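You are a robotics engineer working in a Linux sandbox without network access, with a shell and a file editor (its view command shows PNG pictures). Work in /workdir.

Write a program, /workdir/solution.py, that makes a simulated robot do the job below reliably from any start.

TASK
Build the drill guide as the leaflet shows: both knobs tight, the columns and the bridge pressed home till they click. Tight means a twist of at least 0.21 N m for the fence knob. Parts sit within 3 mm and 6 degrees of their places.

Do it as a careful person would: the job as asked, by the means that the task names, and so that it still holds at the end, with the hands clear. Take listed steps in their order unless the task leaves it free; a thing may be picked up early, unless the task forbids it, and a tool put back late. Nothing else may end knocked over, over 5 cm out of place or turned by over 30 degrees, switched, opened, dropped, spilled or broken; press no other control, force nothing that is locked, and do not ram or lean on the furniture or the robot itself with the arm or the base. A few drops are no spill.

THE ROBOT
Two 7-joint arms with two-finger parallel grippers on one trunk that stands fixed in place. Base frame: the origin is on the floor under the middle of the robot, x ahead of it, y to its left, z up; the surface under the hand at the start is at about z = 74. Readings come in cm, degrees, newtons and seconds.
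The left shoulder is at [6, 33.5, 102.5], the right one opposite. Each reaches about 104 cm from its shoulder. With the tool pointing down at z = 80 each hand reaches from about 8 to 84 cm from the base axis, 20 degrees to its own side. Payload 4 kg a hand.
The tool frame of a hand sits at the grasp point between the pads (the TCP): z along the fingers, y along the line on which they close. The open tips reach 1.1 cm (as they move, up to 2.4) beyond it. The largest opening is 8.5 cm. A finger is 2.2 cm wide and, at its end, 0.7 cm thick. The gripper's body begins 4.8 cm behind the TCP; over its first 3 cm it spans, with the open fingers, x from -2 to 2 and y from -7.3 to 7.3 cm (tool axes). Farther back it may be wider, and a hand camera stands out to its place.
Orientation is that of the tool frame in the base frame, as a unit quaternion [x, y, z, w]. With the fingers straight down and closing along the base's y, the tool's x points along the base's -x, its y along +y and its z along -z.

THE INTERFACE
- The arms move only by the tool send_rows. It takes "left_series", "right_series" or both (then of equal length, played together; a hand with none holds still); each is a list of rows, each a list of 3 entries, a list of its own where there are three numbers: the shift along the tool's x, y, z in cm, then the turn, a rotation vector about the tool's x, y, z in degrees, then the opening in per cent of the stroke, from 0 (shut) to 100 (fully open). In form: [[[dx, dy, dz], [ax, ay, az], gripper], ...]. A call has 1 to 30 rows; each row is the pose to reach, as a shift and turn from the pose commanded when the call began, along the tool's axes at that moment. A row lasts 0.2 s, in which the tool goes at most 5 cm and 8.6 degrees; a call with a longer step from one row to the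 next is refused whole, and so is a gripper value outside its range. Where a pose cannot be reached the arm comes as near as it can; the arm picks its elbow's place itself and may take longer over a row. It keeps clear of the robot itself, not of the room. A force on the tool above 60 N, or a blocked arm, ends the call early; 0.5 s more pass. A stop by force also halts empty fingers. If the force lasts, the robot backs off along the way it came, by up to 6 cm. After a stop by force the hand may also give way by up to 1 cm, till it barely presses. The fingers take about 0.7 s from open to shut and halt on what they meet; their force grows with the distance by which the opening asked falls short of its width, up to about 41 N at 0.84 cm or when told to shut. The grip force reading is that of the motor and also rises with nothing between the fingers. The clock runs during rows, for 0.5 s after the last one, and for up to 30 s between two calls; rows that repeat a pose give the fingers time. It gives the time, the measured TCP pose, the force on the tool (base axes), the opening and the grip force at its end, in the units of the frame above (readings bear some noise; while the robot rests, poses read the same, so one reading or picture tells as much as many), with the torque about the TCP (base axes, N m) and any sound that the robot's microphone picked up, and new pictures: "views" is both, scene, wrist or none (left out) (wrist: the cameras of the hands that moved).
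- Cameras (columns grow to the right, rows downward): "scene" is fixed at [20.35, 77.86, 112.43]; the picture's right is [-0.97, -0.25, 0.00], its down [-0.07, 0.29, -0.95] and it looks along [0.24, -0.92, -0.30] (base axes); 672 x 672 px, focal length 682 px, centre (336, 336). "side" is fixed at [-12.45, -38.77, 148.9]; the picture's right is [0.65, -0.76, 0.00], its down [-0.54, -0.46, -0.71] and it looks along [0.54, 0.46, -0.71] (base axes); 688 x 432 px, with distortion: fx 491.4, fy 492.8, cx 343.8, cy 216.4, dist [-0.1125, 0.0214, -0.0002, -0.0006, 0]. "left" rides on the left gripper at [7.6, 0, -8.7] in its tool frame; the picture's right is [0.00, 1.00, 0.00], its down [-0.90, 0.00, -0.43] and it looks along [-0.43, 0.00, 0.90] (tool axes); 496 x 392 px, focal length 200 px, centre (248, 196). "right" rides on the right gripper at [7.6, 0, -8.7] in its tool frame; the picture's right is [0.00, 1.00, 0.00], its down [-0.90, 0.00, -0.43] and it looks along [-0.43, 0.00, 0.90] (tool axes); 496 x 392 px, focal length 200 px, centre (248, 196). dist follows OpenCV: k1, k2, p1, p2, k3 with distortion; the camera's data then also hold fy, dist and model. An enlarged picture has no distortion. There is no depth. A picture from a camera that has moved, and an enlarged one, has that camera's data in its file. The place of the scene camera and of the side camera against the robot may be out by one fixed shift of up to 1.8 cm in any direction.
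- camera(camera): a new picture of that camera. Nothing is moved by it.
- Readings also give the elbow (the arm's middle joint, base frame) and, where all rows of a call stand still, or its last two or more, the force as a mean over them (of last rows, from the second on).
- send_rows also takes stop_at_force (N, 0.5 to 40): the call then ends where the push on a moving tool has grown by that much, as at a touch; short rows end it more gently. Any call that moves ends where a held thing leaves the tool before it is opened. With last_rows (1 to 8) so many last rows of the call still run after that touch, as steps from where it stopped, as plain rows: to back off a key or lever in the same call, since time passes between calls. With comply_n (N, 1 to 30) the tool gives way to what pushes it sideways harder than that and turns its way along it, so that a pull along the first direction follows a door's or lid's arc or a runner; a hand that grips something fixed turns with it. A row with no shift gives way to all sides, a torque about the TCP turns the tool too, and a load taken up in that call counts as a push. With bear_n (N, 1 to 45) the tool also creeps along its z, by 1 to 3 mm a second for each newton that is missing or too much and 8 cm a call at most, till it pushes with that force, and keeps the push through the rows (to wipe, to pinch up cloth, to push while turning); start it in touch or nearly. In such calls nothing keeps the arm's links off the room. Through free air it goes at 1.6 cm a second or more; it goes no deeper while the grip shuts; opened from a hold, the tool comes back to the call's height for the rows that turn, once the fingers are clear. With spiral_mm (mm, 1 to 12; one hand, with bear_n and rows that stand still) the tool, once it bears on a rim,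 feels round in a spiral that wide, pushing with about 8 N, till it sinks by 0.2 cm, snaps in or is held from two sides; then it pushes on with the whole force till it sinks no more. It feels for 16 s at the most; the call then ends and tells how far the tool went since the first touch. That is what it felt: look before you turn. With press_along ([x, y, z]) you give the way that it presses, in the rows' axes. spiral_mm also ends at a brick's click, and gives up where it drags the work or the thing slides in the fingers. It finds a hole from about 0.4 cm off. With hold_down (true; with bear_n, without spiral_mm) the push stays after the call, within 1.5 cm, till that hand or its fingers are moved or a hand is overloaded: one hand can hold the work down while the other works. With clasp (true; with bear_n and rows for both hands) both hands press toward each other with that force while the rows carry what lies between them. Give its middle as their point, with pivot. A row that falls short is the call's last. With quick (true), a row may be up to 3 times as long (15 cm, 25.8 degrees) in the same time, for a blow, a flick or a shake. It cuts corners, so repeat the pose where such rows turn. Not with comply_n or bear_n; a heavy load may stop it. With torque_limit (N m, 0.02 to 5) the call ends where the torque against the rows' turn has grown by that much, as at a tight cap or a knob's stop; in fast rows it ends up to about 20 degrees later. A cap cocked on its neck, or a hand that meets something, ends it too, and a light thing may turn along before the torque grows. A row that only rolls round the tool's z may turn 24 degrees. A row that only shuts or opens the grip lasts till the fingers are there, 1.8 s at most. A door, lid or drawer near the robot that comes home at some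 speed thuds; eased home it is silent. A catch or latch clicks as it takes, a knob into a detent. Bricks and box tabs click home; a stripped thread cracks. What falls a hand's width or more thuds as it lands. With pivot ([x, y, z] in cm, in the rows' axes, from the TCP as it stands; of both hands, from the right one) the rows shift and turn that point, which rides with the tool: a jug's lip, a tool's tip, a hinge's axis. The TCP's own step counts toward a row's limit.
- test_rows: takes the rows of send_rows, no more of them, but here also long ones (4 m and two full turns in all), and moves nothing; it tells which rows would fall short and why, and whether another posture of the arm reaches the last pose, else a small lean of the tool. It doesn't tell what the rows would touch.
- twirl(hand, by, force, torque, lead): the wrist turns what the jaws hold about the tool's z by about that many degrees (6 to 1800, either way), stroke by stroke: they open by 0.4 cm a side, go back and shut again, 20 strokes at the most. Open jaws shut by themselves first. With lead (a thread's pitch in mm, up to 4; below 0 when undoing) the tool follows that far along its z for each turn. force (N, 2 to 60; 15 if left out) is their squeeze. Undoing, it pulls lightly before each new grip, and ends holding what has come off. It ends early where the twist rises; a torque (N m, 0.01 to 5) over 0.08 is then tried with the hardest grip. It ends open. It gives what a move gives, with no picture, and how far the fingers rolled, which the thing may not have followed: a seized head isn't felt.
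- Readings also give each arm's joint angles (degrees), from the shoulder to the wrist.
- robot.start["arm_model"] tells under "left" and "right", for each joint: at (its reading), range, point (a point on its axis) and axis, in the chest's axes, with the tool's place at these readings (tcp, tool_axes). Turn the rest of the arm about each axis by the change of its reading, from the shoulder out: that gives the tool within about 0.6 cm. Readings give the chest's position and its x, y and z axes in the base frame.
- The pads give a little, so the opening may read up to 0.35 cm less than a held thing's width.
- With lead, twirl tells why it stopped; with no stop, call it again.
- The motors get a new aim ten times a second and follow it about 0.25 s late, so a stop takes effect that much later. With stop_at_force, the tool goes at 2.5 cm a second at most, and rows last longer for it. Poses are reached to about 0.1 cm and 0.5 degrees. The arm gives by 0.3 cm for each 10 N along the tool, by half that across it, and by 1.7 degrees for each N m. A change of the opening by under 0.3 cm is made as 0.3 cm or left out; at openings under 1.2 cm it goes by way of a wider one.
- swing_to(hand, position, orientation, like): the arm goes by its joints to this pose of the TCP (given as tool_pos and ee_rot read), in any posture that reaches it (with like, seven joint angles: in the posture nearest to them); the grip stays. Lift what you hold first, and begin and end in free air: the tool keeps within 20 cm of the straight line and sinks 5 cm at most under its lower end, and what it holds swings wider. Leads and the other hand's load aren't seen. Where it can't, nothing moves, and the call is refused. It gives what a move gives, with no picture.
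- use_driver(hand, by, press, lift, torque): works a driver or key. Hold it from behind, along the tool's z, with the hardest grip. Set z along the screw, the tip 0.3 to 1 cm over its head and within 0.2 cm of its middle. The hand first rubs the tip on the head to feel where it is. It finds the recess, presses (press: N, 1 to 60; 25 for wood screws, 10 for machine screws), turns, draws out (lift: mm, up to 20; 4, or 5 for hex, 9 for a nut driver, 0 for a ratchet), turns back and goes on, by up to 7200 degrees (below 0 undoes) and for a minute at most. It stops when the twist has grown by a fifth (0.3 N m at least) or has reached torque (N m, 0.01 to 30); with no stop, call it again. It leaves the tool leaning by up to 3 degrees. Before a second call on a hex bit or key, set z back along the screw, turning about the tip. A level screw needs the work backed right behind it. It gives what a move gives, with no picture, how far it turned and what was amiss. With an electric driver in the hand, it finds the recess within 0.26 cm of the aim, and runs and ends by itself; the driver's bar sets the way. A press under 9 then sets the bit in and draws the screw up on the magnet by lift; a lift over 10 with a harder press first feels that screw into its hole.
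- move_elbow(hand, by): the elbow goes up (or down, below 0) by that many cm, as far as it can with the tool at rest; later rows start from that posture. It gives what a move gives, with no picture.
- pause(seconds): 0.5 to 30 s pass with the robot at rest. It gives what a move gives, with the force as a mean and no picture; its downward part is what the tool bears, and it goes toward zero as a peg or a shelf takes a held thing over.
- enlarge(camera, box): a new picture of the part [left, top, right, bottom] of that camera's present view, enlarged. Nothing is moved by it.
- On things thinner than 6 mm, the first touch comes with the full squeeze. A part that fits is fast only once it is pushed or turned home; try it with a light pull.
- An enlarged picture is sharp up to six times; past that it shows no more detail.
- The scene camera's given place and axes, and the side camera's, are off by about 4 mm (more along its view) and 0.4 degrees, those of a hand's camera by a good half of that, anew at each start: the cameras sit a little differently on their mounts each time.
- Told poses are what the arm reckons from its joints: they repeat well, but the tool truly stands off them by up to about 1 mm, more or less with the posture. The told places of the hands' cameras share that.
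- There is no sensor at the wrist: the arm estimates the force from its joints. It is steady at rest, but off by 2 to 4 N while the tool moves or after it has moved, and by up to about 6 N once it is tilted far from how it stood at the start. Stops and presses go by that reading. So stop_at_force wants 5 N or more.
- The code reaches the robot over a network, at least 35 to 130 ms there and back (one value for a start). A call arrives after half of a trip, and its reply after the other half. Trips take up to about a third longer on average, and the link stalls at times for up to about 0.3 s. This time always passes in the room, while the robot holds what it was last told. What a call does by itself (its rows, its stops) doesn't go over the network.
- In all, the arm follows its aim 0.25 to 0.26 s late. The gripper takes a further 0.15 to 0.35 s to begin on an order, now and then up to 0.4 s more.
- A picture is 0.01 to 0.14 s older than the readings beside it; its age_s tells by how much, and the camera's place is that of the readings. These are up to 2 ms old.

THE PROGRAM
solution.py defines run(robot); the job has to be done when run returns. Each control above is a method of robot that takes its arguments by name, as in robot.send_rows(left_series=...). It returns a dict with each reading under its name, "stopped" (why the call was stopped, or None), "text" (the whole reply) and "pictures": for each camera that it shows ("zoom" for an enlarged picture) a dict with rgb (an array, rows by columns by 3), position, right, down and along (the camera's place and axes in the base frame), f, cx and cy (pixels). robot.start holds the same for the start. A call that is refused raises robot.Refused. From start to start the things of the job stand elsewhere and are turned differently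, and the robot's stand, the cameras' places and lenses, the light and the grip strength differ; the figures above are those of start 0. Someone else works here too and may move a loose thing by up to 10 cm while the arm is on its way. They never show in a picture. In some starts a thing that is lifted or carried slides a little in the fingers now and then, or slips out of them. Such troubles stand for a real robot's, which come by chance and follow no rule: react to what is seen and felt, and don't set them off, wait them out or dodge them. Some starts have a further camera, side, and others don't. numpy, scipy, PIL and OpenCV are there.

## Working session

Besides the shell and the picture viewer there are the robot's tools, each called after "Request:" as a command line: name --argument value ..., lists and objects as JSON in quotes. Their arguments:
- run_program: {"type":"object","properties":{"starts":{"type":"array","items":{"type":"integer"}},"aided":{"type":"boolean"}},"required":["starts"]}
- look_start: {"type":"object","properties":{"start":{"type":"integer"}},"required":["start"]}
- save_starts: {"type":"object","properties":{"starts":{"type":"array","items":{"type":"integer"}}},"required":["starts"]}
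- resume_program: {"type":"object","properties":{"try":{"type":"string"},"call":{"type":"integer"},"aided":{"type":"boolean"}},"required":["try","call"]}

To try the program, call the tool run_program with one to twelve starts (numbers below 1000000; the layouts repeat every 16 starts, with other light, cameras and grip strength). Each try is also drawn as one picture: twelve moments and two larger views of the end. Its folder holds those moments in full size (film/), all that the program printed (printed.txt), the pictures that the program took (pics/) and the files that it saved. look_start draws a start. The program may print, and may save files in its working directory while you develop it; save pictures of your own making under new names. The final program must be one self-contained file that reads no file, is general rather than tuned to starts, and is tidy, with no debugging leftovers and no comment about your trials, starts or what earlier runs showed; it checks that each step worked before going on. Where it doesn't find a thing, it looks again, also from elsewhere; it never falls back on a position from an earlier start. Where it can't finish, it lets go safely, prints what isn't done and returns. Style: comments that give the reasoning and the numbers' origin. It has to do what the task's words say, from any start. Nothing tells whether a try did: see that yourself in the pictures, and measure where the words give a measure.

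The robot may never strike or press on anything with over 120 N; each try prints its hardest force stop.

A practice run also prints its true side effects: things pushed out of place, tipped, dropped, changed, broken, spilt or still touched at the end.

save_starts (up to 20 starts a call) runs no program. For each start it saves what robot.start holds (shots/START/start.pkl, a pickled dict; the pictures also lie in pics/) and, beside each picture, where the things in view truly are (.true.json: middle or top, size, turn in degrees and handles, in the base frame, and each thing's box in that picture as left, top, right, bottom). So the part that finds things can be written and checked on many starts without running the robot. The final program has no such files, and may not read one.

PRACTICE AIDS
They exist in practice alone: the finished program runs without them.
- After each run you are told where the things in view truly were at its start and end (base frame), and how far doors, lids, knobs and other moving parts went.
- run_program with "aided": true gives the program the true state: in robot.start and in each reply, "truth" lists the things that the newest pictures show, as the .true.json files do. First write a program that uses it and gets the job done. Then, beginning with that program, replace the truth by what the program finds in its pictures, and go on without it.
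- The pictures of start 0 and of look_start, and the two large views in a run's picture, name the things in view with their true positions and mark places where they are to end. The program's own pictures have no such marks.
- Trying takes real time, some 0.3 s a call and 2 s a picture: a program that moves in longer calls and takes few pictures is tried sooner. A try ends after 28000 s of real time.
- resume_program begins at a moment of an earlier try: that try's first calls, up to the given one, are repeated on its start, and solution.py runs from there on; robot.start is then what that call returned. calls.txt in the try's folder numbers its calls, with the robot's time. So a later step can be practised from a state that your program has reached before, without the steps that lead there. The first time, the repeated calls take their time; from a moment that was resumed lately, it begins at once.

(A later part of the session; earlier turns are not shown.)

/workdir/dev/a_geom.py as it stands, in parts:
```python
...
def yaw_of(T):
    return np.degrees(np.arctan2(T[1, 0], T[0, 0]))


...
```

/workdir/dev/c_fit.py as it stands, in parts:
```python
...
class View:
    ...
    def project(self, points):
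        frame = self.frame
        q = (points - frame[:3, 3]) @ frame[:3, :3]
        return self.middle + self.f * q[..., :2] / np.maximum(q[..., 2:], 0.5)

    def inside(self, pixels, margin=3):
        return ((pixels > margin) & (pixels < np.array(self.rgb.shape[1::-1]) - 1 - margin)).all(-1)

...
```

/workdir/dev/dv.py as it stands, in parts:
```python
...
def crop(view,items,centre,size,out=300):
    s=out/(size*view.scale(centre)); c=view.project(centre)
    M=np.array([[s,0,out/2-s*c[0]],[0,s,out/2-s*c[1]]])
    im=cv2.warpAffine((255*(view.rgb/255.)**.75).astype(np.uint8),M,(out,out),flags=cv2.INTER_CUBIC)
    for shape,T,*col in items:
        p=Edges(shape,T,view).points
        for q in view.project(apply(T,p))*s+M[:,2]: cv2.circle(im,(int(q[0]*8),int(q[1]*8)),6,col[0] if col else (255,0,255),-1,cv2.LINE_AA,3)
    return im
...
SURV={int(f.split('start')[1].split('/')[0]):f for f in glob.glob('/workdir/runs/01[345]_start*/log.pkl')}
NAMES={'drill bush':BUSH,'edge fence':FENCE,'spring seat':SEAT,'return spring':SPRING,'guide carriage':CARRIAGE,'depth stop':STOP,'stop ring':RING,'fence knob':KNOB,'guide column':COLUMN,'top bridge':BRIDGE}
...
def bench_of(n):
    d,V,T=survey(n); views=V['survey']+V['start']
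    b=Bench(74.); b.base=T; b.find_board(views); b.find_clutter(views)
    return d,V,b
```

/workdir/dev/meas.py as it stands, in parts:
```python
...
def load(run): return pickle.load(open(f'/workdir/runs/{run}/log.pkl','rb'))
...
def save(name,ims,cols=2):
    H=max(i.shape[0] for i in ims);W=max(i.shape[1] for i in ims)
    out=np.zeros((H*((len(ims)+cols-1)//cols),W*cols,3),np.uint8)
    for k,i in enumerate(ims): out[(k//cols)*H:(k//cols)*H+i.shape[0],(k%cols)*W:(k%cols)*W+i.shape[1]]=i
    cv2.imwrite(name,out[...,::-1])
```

View /workdir/start0/pics/000_scene.png

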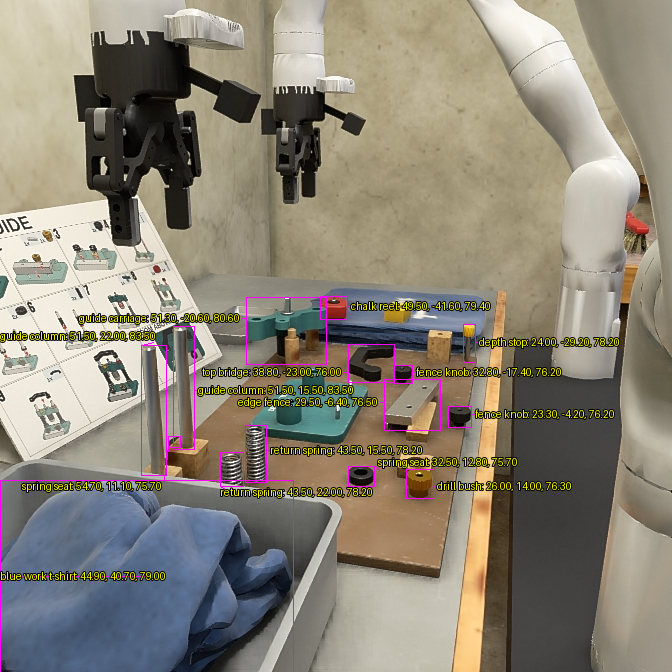

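```bash
cd /workdir; ls runs; ls runs/015_start26 runs/014_start26 2>/dev/null | head -30; cat dev/probe_lib.py; cat dev/p12.py; ls *.png dev/*.png /tmp/*.png 2>/dev/null | head -50
```

```text
002_start13
003_start13
004_start13
005_start13
006_start13
007_start13
008_start13
009_start13
010_start13
011_start13
012_start13
013_start19
013_start21
013_start25
014_start16
014_start17
014_start18
014_start19
014_start20
014_start21
014_start23
014_start24
015_start22
015_start26
015_start27
015_start28
015_start30
015_start31
runs/015_start26:
calls.txt
done.txt
film
film.png
log.pkl
pics
printed.txt
solution.py
import numpy as np, pickle
from scipy.spatial.transform import Rotation as Rot
DOWN=np.array([[-1,0,0],[0,1,0],[0,0,-1.]])
def Rz(a): return Rot.from_euler('z',a,degrees=True).as_matrix()
def Ry(a): return Rot.from_euler('y',a,degrees=True).as_matrix()
def tool(yaw=0,tilt=0): return Rz(yaw)@Ry(-tilt)@DOWN
class P:
    def __init__(s,robot):
        s.robot=robot; s.r=robot.start; s.g={'left':100,'right':100}; s.log=[]
        s.cmd={h:s.pose(h) for h in('left','right')}
        s.truth={}; s.note(robot.start)
    def note(s,r):
        for t in r.get('truth') or []:
            s.truth.setdefault(t['name'],[])
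            L=s.truth[t['name']]
            L[:]=[u for u in L if np.linalg.norm(np.array(u['centre'])-t['centre'])>1.0]+[t]
    def pose(s,h):
        r=s.r; return np.array(r[h+'_tool_pos']),Rot.from_quat(r[h+'_ee_rot']).as_matrix()
    def move(s,h,p=None,R=None,g=None,v=3,w=7,hold=0,quiet=False,**k):
        p0,R0=s.cmd[h]
        p=p0 if p is None else np.array(p,float); R=R0 if R is None else R
        if g is not None: s.g[h]=g
        d=R0.T@(p-p0); a=np.degrees(Rot.from_matrix(R0.T@R).as_rotvec())
        n=min(30-hold,int(max(np.linalg.norm(d)/v,np.linalg.norm(a)/w))+1)
        rows=[[list(d*i/n),list(a*i/n),s.g[h]] for i in range(1,n+1)]
        rows+=[rows[-1]]*hold
        s.r=s.robot.send_rows(**{h+'_series':rows},**k); s.note(s.r)
        q,Q=s.pose(h)
        s.cmd[h]=(p,R)
        if s.r['stopped'] or 'bear_n' in k or 'out of reach' in s.r['text']: s.cmd[h]=(q,Q)
        if not quiet: s.say(h,'err %s %s'%(np.round(q-p,2),np.round(np.degrees(Rot.from_matrix(Q@R.T).as_rotvec()),1)))
        return s.r
    def swing(s,h,p,R,**k):
        try:
            s.r=s.robot.swing_to(hand=h,position=[float(v) for v in p],orientation=[float(v) for v in Rot.from_matrix(R).as_quat()],**k)
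            s.cmd[h]=(np.array(p,float),R); q,Q=s.pose(h)
            s.say(h,'swing err %s %s'%(np.round(q-p,2),np.round(np.degrees(Rot.from_matrix(Q@R.T).as_rotvec()),1))); print('   ',s.r[h+'_joint angles']); return True
        except s.robot.Refused as e: print('REFUSED',e); return False
    def shot(s,h,tag=''):
        r=s.robot.camera(camera=h); s.note(r)
        s.log.append(dict(tag=tag,hand=h,pic=r['pictures'][h],poses={k:s.pose(k) for k in('left','right')},truth=r.get('truth'),w={k:s.r[k+'_gripper_width'] for k in('left','right')}))
    def say(s,h,x=''):
        r=s.r
        extra=[l for l in r['text'].split('\n') if not l.startswith(('left_','right_','clock','chest')) and 'joints allow' not in l]
        print('%.1f'%r['clock'],h[0],[int(a) for a in r[h+'_joint angles']],r[h+'_tool_pos'],'F',r[h+'_force'],'M',r[h+'_moment'],'w',r[h+'_gripper_width'],r[h+'_grip_force'],x,*extra)
    def proj(s,c,X):
        d=np.array(X)-c['position']; z=d@c['along']
        return c['cx']+c['f']*(d@c['right'])/z, c['cy']+c['f']*(d@c['down'])/z, z
    def cam(s,h):
        p,R=s.pose(h)
        return dict(position=p+R@[7.6,0,-8.7],right=R@[0,1,0],down=R@[-.902,0,-.4314],along=R@[-.4314,0,.902],f=200.2,cx=248,cy=196)
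    def zoom(s,h,X,size,tag=''):
        u,v,z=s.proj(s.cam(h),X); w=max(41.5,200*size/2/z); hh=w*392/496
        u=min(max(u,w),496-w); v=min(max(v,hh),392-hh)
        r=s.robot.enlarge(camera=h,box=[int(u-w),int(v-hh),int(u+w),int(v+hh)]); s.note(r)
        s.log.append(dict(tag=tag,hand=h,pic=r['pictures']['zoom'],poses={k:s.pose(k) for k in('left','right')},truth=r.get('truth'),w={k:s.r[k+'_gripper_width'] for k in('left','right')}))
        return r
    def look(s,h,X,dist,yaw,tilt,size=None,tag=''):
        R=tool(yaw,tilt); c=np.array(X)-R[:,2]*dist
        s.move(h,c+R@[-7.6,0,8.7],R,hold=1)
        if size: s.zoom(h,X,size,tag)
    def save(s,name='log.pkl'): pickle.dump(s.log,open(name,'wb'))
import time
def run(robot):
    s=P(robot); print('T',time.time())
    B=np.array([52.5,-3,75.2])
    def tipz(w): return 2.4-5.7*(1-np.sqrt(1-((w/2-.6)/5.7)**2))
    def pick(h,xy,top,depth,w,yaw,tilt=0,op=None,lift=6,tag=''):
        R=tool(yaw,tilt); c=np.array([xy[0],xy[1],top-depth])
        p=c-R[:,2]*tipz(w)
        if tilt: p=p-R[:,0]*(-1.1*np.sign(tilt))*1
        s.move(h,[p[0],p[1],max(s.cmd[h][0][2],99)],R,g=op or (w+1.6)/8.5*100,v=4,w=8,quiet=True)
        s.move(h,p+[0,0,5],v=4,quiet=True); s.zoom(h,[xy[0],xy[1],top],8,tag+'_pre')
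        s.move(h,p,v=2,hold=1); s.move(h,g=0)
        s.move(h,p+[0,0,lift],v=2,hold=1); s.shot(h,tag+'_held'); s.zoom(h,np.array([xy[0],xy[1],top+lift]),7,tag+'_heldz')
        return p
    def rel(h,w): s.move(h,g=(w+1.2)/8.5*100)
    h='left'
    s.move('right',[40,-35,104],tool(-60),v=4,w=8)
    for k,(src,dst) in enumerate([((61.5,15.5),(54,-8.5)),((61.5,22),(54,2.5))]):
        p=pick(h,src,91.8,2.5,1.4,90,tag='col')
        off=p[2]-75.2
        s.move(h,[dst[0],dst[1],81.2+off],v=4,quiet=True)
        s.move(h,[dst[0],dst[1],79.4+off],hold=1); s.zoom(h,[dst[0],dst[1],79],6,'colover')
        s.move(h,[dst[0],dst[1],75.2+off],v=.4,stop_at_force=7)
        if k==0:
            for i in range(9): s.move(h,s.cmd[h][0]-[0,0,.12],hold=2)
        else:
            s.move(h,hold=10,bear_n=30)
        rel(h,1.4); s.move(h,s.cmd[h][0]+[0,0,7],views='both')
    top=93.0
    # seats
    p=pick(h,(57.4,17.6),76.2,.85,2.75,90,tag='seat'); off=p[2]-75.2
    s.move(h,[p[0],p[1],top+2+off],v=4,quiet=True); s.move(h,[54,-8.5,top+1+off],v=4,hold=1); s.zoom(h,[54,-8.5,top],6,'seatover')
    s.move(h,[54,-8.5,top-6.5+off],v=.5,stop_at_force=7); s.shot(h); rel(h,2.75); s.move(h,hold=2); s.move(h,s.cmd[h][0]+[0,0,10],views='both')
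    p=pick(h,(63.5,-1.6),76.2,.85,2.75,180,tag='seat'); off=p[2]-75.2
    s.move(h,[p[0],p[1],top+2+off],v=4,quiet=True); s.move(h,[54,2.5,top+1+off],v=4,hold=1); s.zoom(h,[54,2.5,top],6,'seatover')
    s.move(h,[54,2.5,top-2+off],v=.5,stop_at_force=7); s.shot(h); rel(h,2.75); s.move(h,hold=2); s.move(h,s.cmd[h][0]+[0,0,10],views='both')
    for src,dst in [((49.5,15.9),(54,-8.5)),((53.5,22),(54,2.5))]:
        p=pick(h,src,81.2,2,2.05,90,tag='spring'); off=p[2]-75.2
        s.move(h,[p[0],p[1],top+2+off],v=4,quiet=True); s.move(h,[*dst,top+1+off],v=4,hold=1); s.zoom(h,[*dst,top],6,'springover')
        s.move(h,[*dst,top-10.5+off],v=.5,stop_at_force=7); s.shot(h); rel(h,2.05); s.move(h,hold=2); s.move(h,s.cmd[h][0]+[0,0,10],views='both')
    s.save(); print('T',time.time())
leaflet.png
m1.png
m2.png
m_scene.png
m_w0.png
m_w1.png
```

View /workdir/leaflet.png

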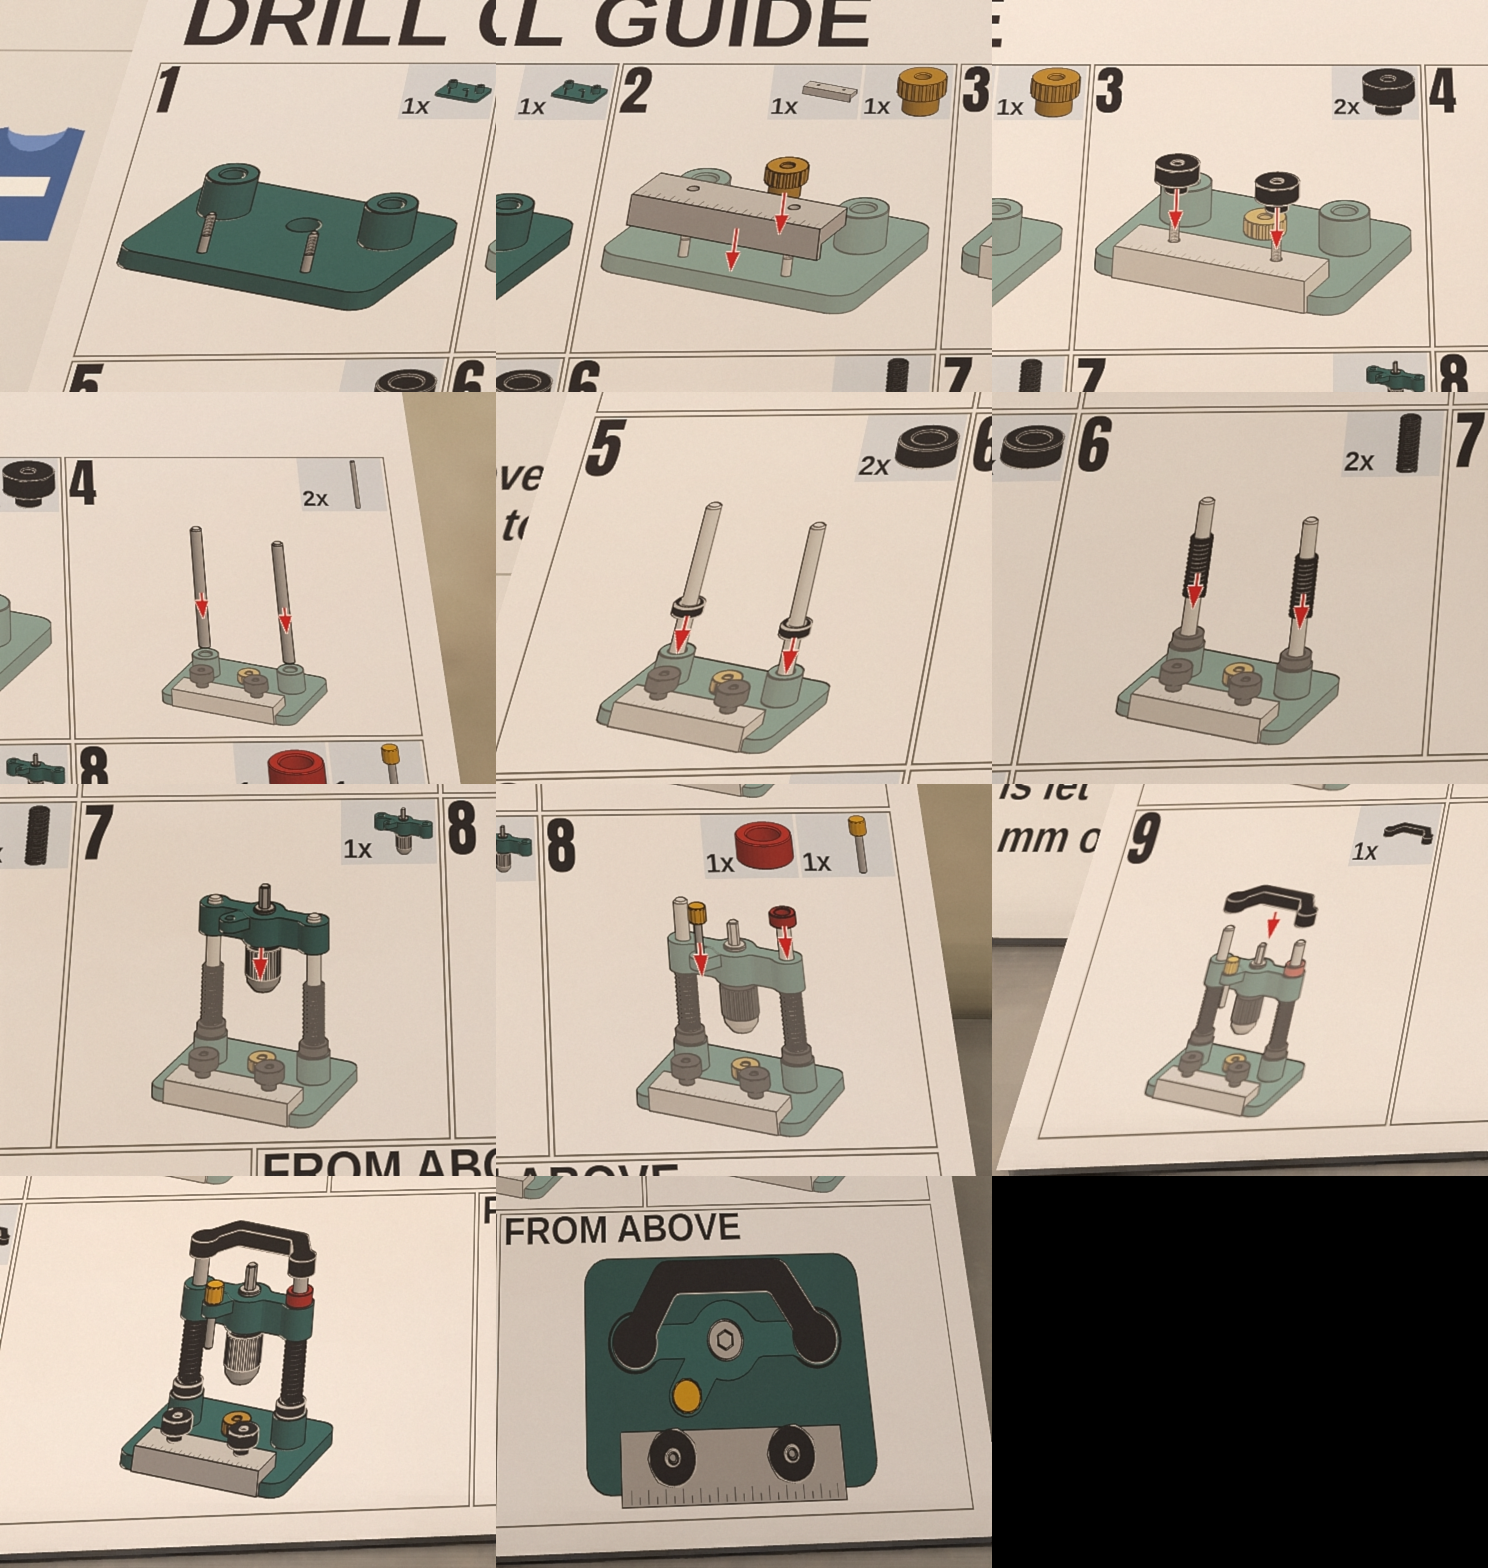

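```bash
cd /workdir; cat runs/011_start13/solution.py | sed -n 62,140p; echo ------; cut -c1-220 runs/011_start13/printed.txt | tail -70
```

```text
    def save(s,name='log.pkl'): pickle.dump(s.log,open(name,'wb'))
def run(robot):
    s=P(robot); h='right'
    s.g[h]=45
    def roll(a,step=24,dz=0,hold=0,**k):
        n=int(np.ceil(abs(a)/step))
        rows=[[[0,0,dz*i/n],[0,0,a*i/n],s.g[h]] for i in range(1,n+1)]; rows+=[rows[-1]]*hold
        s.r=robot.send_rows(right_series=rows,**k); s.cmd[h]=s.pose(h); s.say(h,'roll %s'%a)
    roll(-170); roll(-130)
    s.move(h,g=0)
    roll(170,torque_limit=.3,dz=.04)
    roll(130,torque_limit=.3,dz=.03)
    s.g[h]=45; s.move(h); roll(-170); roll(-110)
    s.move(h,g=0)
    s.move(h,s.cmd[h][0]-[0,0,.9],v=.2,hold=2)
    for i in range(22):
        R0=s.pose(h)[1]
        roll(12,step=6,hold=2); print('   turned',np.degrees(Rot.from_matrix(R0.T@s.pose(h)[1]).as_rotvec()).round(2), s.r['text'].count('crack'))
        if i%4==3: s.shot(h)
    s.g[h]=45; s.move(h);s.move(h,s.cmd[h][0]+[0,0,10],views='wrist')
------
220.4 r [14, 53, -44, 83, 40, 59, -57] [48.19, 0.47, 81.28] F [2.6, -0.6, -0.5] M [0.21, 0.39, 0.04] w 3.88 0.1 roll -170
223.1 r [5, 66, -70, 83, 62, 74, 59] [48.16, 0.4, 81.19] F [1.9, -1.4, 0.4] M [0.34, 0.3, 0.02] w 3.88 0.0 roll -130
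224.3 r [5, 66, -70, 83, 62, 74, 58] [48.17, 0.45, 81.24] F [1.3, -1.4, 0.8] M [0.34, 0.19, 0.0] w 2.88 30.9 err [0.01 0.05 0.05] [-0.   0.  -0.1]
227.0 r [66, 54, 53, 87, -48, 63, -31] [48.05, 0.47, 81.18] F [1.4, -1.8, -0.9] M [0.34, 0.51, 0.02] w 2.88 30.7 roll 170
229.8 r [75, 74, 89, 87, -75, 90, -148] [48.12, 0.39, 81.16] F [1.5, -0.6, 0.7] M [0.12, 0.21, -0.06] w 2.88 30.6 roll 130
231.0 r [75, 74, 88, 87, -75, 89, -148] [48.12, 0.4, 81.17] F [1.7, -0.1, 0.7] M [0.11, 0.24, -0.06] w 3.84 0.1 err [0.   0.01 0.01] [0. 0. 0.]
234.0 r [20, 49, -31, 84, 28, 54, -49] [48.18, 0.47, 81.2] F [2.5, -1.1, -1.0] M [0.29, 0.22, 0.04] w 3.84 0.1 roll -170
236.3 r [5, 67, -72, 83, 64, 75, 37] [48.19, 0.43, 81.23] F [2.7, -0.7, 0.1] M [0.15, 0.24, -0.07] w 3.84 0.0 roll -110
237.5 r [5, 67, -72, 83, 64, 75, 38] [48.12, 0.37, 81.24] F [1.9, -1.6, -0.5] M [0.07, 0.46, -0.04] w 2.76 30.8 err [-0.07 -0.06  0.01] [0.  0.3 0. ]
239.5 r [5, 67, -72, 83, 64, 75, 38] [48.12, 0.38, 81.23] F [-0.4, -5.2, 15.1] M [0.03, 0.55, -0.09] w 2.76 30.7 err [-0.07 -0.05  0.9 ] [-0.   0.2 -0.2]
240.9 r [6, 66, -69, 83, 62, 74, 26] [48.11, 0.38, 81.22] F [-1.2, -5.6, 16.4] M [0.21, 0.39, -0.16] w 2.76 30.5 roll 12
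   turned [ 0.08 -0.22 11.86] 0
242.3 r [6, 65, -68, 83, 61, 73, 15] [48.1, 0.38, 81.2] F [-1.2, -4.3, 17.1] M [0.11, 0.48, -0.05] w 2.76 30.8 roll 12
   turned [-0.06  0.17 12.07] 0
243.7 r [6, 64, -66, 84, 60, 71, 4] [48.08, 0.38, 81.19] F [-1.4, -5.0, 16.5] M [0.18, 0.5, -0.03] w 2.76 30.7 roll 12
   turned [-2.100e-01  1.000e-02  1.184e+01] 0
245.1 r [7, 63, -64, 84, 59, 70, -7] [48.07, 0.42, 81.14] F [0.6, -5.2, 17.0] M [0.1, 0.72, 0.0] w 2.76 30.5 roll 12
   turned [-0.14 -0.07 12.14] 0
246.7 r [7, 62, -62, 83, 56, 69, -17] [48.08, 0.43, 81.11] F [-3.3, -4.8, 14.3] M [-0.01, 0.16, 0.05] w 2.76 31.1 roll 12
   turned [ 0.35 -0.14 11.67] 0
248.1 r [8, 61, -60, 83, 55, 67, -28] [48.09, 0.45, 81.08] F [-0.4, -4.2, 15.1] M [-0.09, 0.7, 0.05] w 2.76 30.8 roll 12
   turned [-0.02  0.04 12.  ] 0
249.5 r [9, 59, -58, 84, 53, 65, -39] [48.17, 0.54, 81.05] F [-0.7, -3.5, 14.0] M [0.07, 0.23, 0.18] w 2.81 30.6 roll 12
   turned [-0.11  0.25 11.47] 0
250.9 r [9, 59, -56, 84, 51, 64, -50] [48.19, 0.56, 81.0] F [0.2, -3.8, 13.6] M [0.15, 0.24, 0.39] w 2.81 30.7 roll 12
   turned [2.200e-01 1.000e-02 1.224e+01] 0
252.5 r [10, 57, -53, 84, 49, 63, -61] [48.26, 0.57, 80.85] F [3.3, 0.0, 8.6] M [0.09, 0.48, 0.42] w 2.88 31.1 roll 12
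   turned [-0.25  0.02 12.21] 0
253.9 r [11, 57, -51, 84, 47, 61, -72] [48.23, 0.54, 80.73] F [2.5, -0.3, 8.5] M [0.01, 0.26, 0.14] w 2.84 31.2 roll 12
   turned [ 0.35 -0.14 12.29] 0
255.3 r [12, 56, -48, 83, 45, 60, -82] [48.24, 0.57, 80.68] F [3.5, -0.3, 6.9] M [0.4, 0.24, 0.3] w 2.76 31.0 roll 12
   turned [-0.33  0.08 11.71] 0
256.7 r [13, 54, -45, 84, 42, 58, -92] [48.26, 0.58, 80.64] F [4.8, 0.1, 7.3] M [0.08, 0.7, 0.35] w 2.81 30.6 roll 12
   turned [ 0.13  0.03 11.93] 0
258.2 r [14, 54, -43, 84, 40, 57, -103] [48.23, 0.56, 80.57] F [2.8, 1.5, 5.2] M [0.19, 0.27, 0.27] w 2.88 30.5 roll 12
   turned [ 0.   -0.06 12.09] 0
259.7 r [16, 52, -40, 84, 37, 56, -113] [48.19, 0.57, 80.44] F [3.7, 0.0, 4.8] M [0.13, 0.6, 0.26] w 2.84 31.2 roll 12
   turned [-0.1  -0.03 12.27] 0
261.1 r [17, 51, -37, 84, 34, 55, -123] [48.17, 0.49, 80.4] F [4.8, -0.4, 3.1] M [0.1, 0.83, 0.26] w 2.76 31.0 roll 12
   turned [-0.16  0.12 11.95] 0
262.6 r [18, 51, -35, 84, 32, 54, -134] [48.1, 0.47, 80.38] F [0.6, -0.2, 4.2] M [0.38, 0.0, 0.36] w 2.76 30.3 roll 12
   turned [ 0.09 -0.16 12.12] 0
264.1 r [20, 50, -31, 84, 29, 53, -143] [48.2, 0.44, 80.39] F [1.2, -0.9, 5.8] M [0.16, 0.26, 0.29] w 2.76 31.0 roll 12
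   turned [-0.03  0.07 11.74] 0
265.5 r [22, 49, -28, 84, 26, 52, -153] [48.22, 0.44, 80.38] F [2.9, -2.0, 4.5] M [0.35, 0.03, 0.37] w 2.76 31.4 roll 12
   turned [ 0.06 -0.18 11.84] 0
266.9 r [24, 48, -23, 84, 21, 51, -161] [48.32, 0.44, 80.34] F [4.8, -0.4, 2.4] M [0.22, 0.24, 0.31] w 2.84 31.2 roll 12
   turned [-0.09  0.15 12.06] 0
268.3 r [30, 46, -13, 85, 12, 49, -166] [48.28, 0.4, 80.3] F [6.0, -0.3, 0.9] M [0.25, 0.37, 0.11] w 2.88 30.9 roll 12
   turned [ 0.2  -0.07 12.08] 0
269.8 r [36, 45, -2, 85, 2, 48, -171] [48.2, 0.4, 80.3] F [5.6, -2.3, 2.7] M [0.25, 0.42, 0.02] w 2.81 30.9 roll 12
   turned [-0.05 -0.09 12.51] 0
271.2 r [42, 45, 7, 85, -7, 49, -175] [48.22, 0.36, 80.3] F [5.8, -1.7, 1.8] M [0.27, 0.37, 0.37] w 2.81 30.3 roll 12
   turned [ 0.2   0.15 11.32] 0
272.4 r [42, 45, 7, 86, -8, 48, -175] [48.09, 0.4, 80.28] F [2.9, -1.1, 0.6] M [0.3, 0.29, -0.11] w 3.88 0.1 err [-0.13  0.04 -0.02] [ 0.1  0.1 -0.6]
273.9 r [52, 39, 24, 80, -17, 64, -168] [48.2, 0.41, 90.29] F [2.5, -1.2, -0.2] M [0.12, 0.29, 0.06] w 3.88 0.1 err [-0.02  0.05 -0.01] [ 0.   0.  -0.6]
```

```bash
cd /workdir; df -h . | tail -1; grep -n "thud\|snap" runs/012_start13/printed.txt | cut -c1-200; sed -n 1,3p runs/012_start13/calls.txt | cut -c1-200; cat shots/5/pics/*scene*.true.json 2>/dev/null | head -c 600; ls shots | head -20; cd dev; python - <<'E'
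from dv import *
for n in (21,23,25,28,19,31,16,24,17):
    d=pickle.load(open(SURV[n],'rb'))
    B=min((np.array(t['centre']) for t in d['truth'] if t['name']=='guide column'),key=lambda c:c[1])-[9,18.5,0]; B[2]=75.2
    print(n,B)
    for t in d['truth']:
        if t['name'] in NAMES and t.get('tilt',0)>3: print('   ',t['name'],np.array(t['centre'])-B,t.get('tilt'),t.get('yaw'),t.get('size'))
E
```

```text
/dev/vda        252G  2.1G   80G   3% /
24:46.8 l [28, 41, -7, 70, 4, 68, 54] [54.01, 2.38, 92.09] F [-4.6, 3.1, 24.3] M [0.09, 0.23, 0.44] w 1.4 31.0 err [-0.02 -0.11 -1.02] [-0.3 -0.5 -0. ] heard: snap
40:90.3 l [14, 44, -37, 65, 25, 77, -49] [53.94, 2.41, 95.54] F [-0.9, 0.1, 1.2] M [0.13, -0.22, 0.24] w 3.96 0.1 err [ 0.   -0.01 -0.01] [0. 0. 0.] heard: thud
56:133.1 l [9, 48, -56, 60, 38, 88, 34] [54.03, 2.51, 99.38] F [0.8, 1.2, 1.3] M [0.08, 0.02, 0.07] w 3.25 0.1 err [-0.01 -0.09  0.  ] [0. 0. 0.] heard: thud
1 2.2 s send_rows
2 5.2 s send_rows
3 6.4 s send_rows
{"time_s": 0.0, "things": [{"name": "drill bush", "centre": [54.4, 28.4, 75.3], "size": [2.7, 2.6, 2.2], "yaw": 0.0, "tilt": 90, "foot_top_z": [73.5, 77.1], "box": [296, 261, 311, 278]}, {"name": "edge fence", "centre": [32.6, -3.0, 76.5], "size": [13.0, 3.6, 2.2], "yaw": -90.0, "tilt": 0, "foot_top_z": [75.4, 77.6], "box": [173, 357, 220, 439]}, {"name": "spring seat", "centre": [58.8, 8.5, 75.7], "size": [2.8, 2.7, 1.0], "yaw": 113.0, "tilt": 0, "foot_top_z": [75.2, 76.2], "box": [360, 314, 380, 330]}, {"name": "return spring", "centre": [50.8, 20.3, 78.2], "size": [2.1, 2.0, 6.0], "yaw": 160
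1
10
11
12
13
14
15
2
3
4
5
6
7
8
9
21 [47.5 -3.  75.2]
    drill bush [ 6.9 31.4  0.1] 90 0.0 [2.7, 2.6, 2.2]
23 [47.5 -8.  75.2]
    drill bush [10.2 30.7  0. ] 73 168.0 [2.7, 2.6, 2.2]
    edge fence [-12.3  10.6   1.3] 5 91.0 [13.0, 3.6, 2.2]
25 [52.5 -3.  75.2]
    drill bush [-16.7  34.1  -0.1] 180 -92.0 [2.7, 2.6, 2.2]
    fence knob [14.6  9.5  0.2] 90 -80.0 [2.9, 2.8, 2.1]
28 [52.5 -3.  75.2]
    drill bush [18.3  1.4 -0.1] 180 -109.0 [2.7, 2.6, 2.2]
19 [47.5 -3.  75.2]
    spring seat [13.5  4.3  0.2] 46 -51.0 [2.8, 2.7, 1.0]
    guide carriage [ 24.9 -14.2   0.7] 75 102.0 [14.0, 5.9, 10.8]
31 [52.5 -8.  75.2]
    guide carriage [22.5 -6.7  0.7] 75 85.0 [14.0, 5.9, 10.8]
    stop ring [-2.2 30.3 -0.6] 180 -143.0 [2.6, 2.5, 1.2]
16 [42.5 -3.  75.2]
    edge fence [-13.   -3.4   1.3] 4 81.0 [13.0, 3.6, 2.2]
    stop ring [-1.2 29.8  0.1] 41 -107.0 [2.6, 2.5, 1.2]
24 [52.5 -3.  75.2]
    spring seat [14.3 10.1  0.1] 90 -90.0 [2.8, 2.7, 1.0]
    stop ring [13.8 17.3  0.1] 42 -24.0 [2.6, 2.5, 1.2]
17 [47.5  2.  75.2]
    spring seat [-16.6  29.6   0.1] 46 153.0 [2.8, 2.7, 1.0]
```

```bash
cd /workdir/dev; export OMP_NUM_THREADS=1; cat > t17.py <<'E'
from dv import *
ims=[]
for n,c in ((21,(6.9,31.4,.1)),(23,(10.2,30.7,0))):
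    d,V,b=bench_of(n); B=d['B']
    tub=[x for x in b.fixed if x[0] is TUB]
    print(n,tub[0][1][:3,3]-B,yaw_of(tub[0][1]))
    row=[]
    for v in V['survey']+V['start']:
        if v.inside(v.project(B+c),20): row.append(crop(v,tub,B+np.array(c),14,380)); print(v.eye-B)
    row=(row+[np.zeros_like(row[0])]*4)[:4]
    ims.append(np.hstack(row))
save('/tmp/a.png',np.vstack(ims)) if save.__code__.co_varnames[0] in('name','path','f') else cv2.imwrite('/tmp/a.png',np.vstack(ims)[...,::-1])
E
python t17.py; cat meas.py | head -20
```

```text
21 [ 2.92 43.69 -1.25] 0.07840885987261513
[-15.35  13.83  32.8 ]
[12.11  9.54 30.85]
[-2.14 36.6  33.27]
23 [ 2.74 43.93 -1.25] 0.11059671005742096
[-14.91  13.79  32.81]
[12.28 10.01 30.85]
[-4.95 35.86 33.54]
[-11.42  -6.73  38.65]
import pickle,numpy as np,cv2
def load(run): return pickle.load(open(f'/workdir/runs/{run}/log.pkl','rb'))
def ray(c,u,v):
    d=c['along']+c['right']*(u-c['cx'])/c['f']+c['down']*(v-c['cy'])/c['f']; return c['position'],d/np.linalg.norm(d)
def onz(c,u,v,z):
    o,d=ray(c,u,v); return o+d*(z-o[2])/d[2]
def tri(obs):
    A=np.zeros((3,3));b=np.zeros(3)
    for c,u,v in obs:
        o,d=ray(c,u,v);M=np.eye(3)-np.outer(d,d);A+=M;b+=M@o
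    return np.linalg.solve(A,b)
def proj(c,X):
    d=np.asarray(X,float)-c['position']; z=d@c['along']
    return np.stack([c['cx']+c['f']*(d@c['right'])/z, c['cy']+c['f']*(d@c['down'])/z],-1)
def plane(c,O,ex,ey,w,h,s=40,grid=True):
    "picture on the plane through O, w x h cm, s px/cm; ex to the right, ey up"
    O,ex,ey=map(lambda a:np.array(a,float),(O,ex,ey))
    a,b=np.meshgrid((np.arange(int(w*s))-int(w*s)/2)/s,-(np.arange(int(h*s))-int(h*s)/2)/s)
    uv=proj(c,O+a[...,None]*ex+b[...,None]*ey).astype(np.float32)-0.5
    im=cv2.remap(c['rgb'],uv[...,0],uv[...,1],cv2.INTER_CUBIC)Traceback (most recent call last):
  File "/workdir/dev/t17.py", line 12, in <module>
    save('/tmp/a.png',np.vstack(ims)) if save.__code__.co_varnames[0] in('name','path','f') else cv2.imwrite('/tmp/a.png',np.vstack(ims)[...,::-1])
    ~~~~^^^^^^^^^^^^^^^^^^^^^^^^^^^^^
  File "/workdir/dev/meas.py", line 33, in save
    for k,i in enumerate(ims): out[(k//cols)*H:(k//cols)*H+i.shape[0],(k%cols)*W:(k%cols)*W+i.shape[1]]=i
                               ~~~^^^^^^^^^^^^^^^^^^^^^^^^^^^^^^^^^^^^^^^^^^^^^^^^^^^^^^^^^^^^^^^^^^^^^
ValueError: could not broadcast input array from shape (1520,3) into shape (1520,3,3)
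```

View /tmp/a.png

```text
The path /tmp/a.png does not exist. Please provide a valid path.
```

```bash
cd /workdir/dev; export OMP_NUM_THREADS=1; sed -i '$d' t17.py; echo "cv2.imwrite('/tmp/a.png',np.vstack(ims)[...,::-1])" >> t17.py; python t17.py >/dev/null; tail -6 meas.py
```

```text
    return im
def save(name,ims,cols=2):
    H=max(i.shape[0] for i in ims);W=max(i.shape[1] for i in ims)
    out=np.zeros((H*((len(ims)+cols-1)//cols),W*cols,3),np.uint8)
    for k,i in enumerate(ims): out[(k//cols)*H:(k//cols)*H+i.shape[0],(k%cols)*W:(k%cols)*W+i.shape[1]]=i
    cv2.imwrite(name,out[...,::-1])
```

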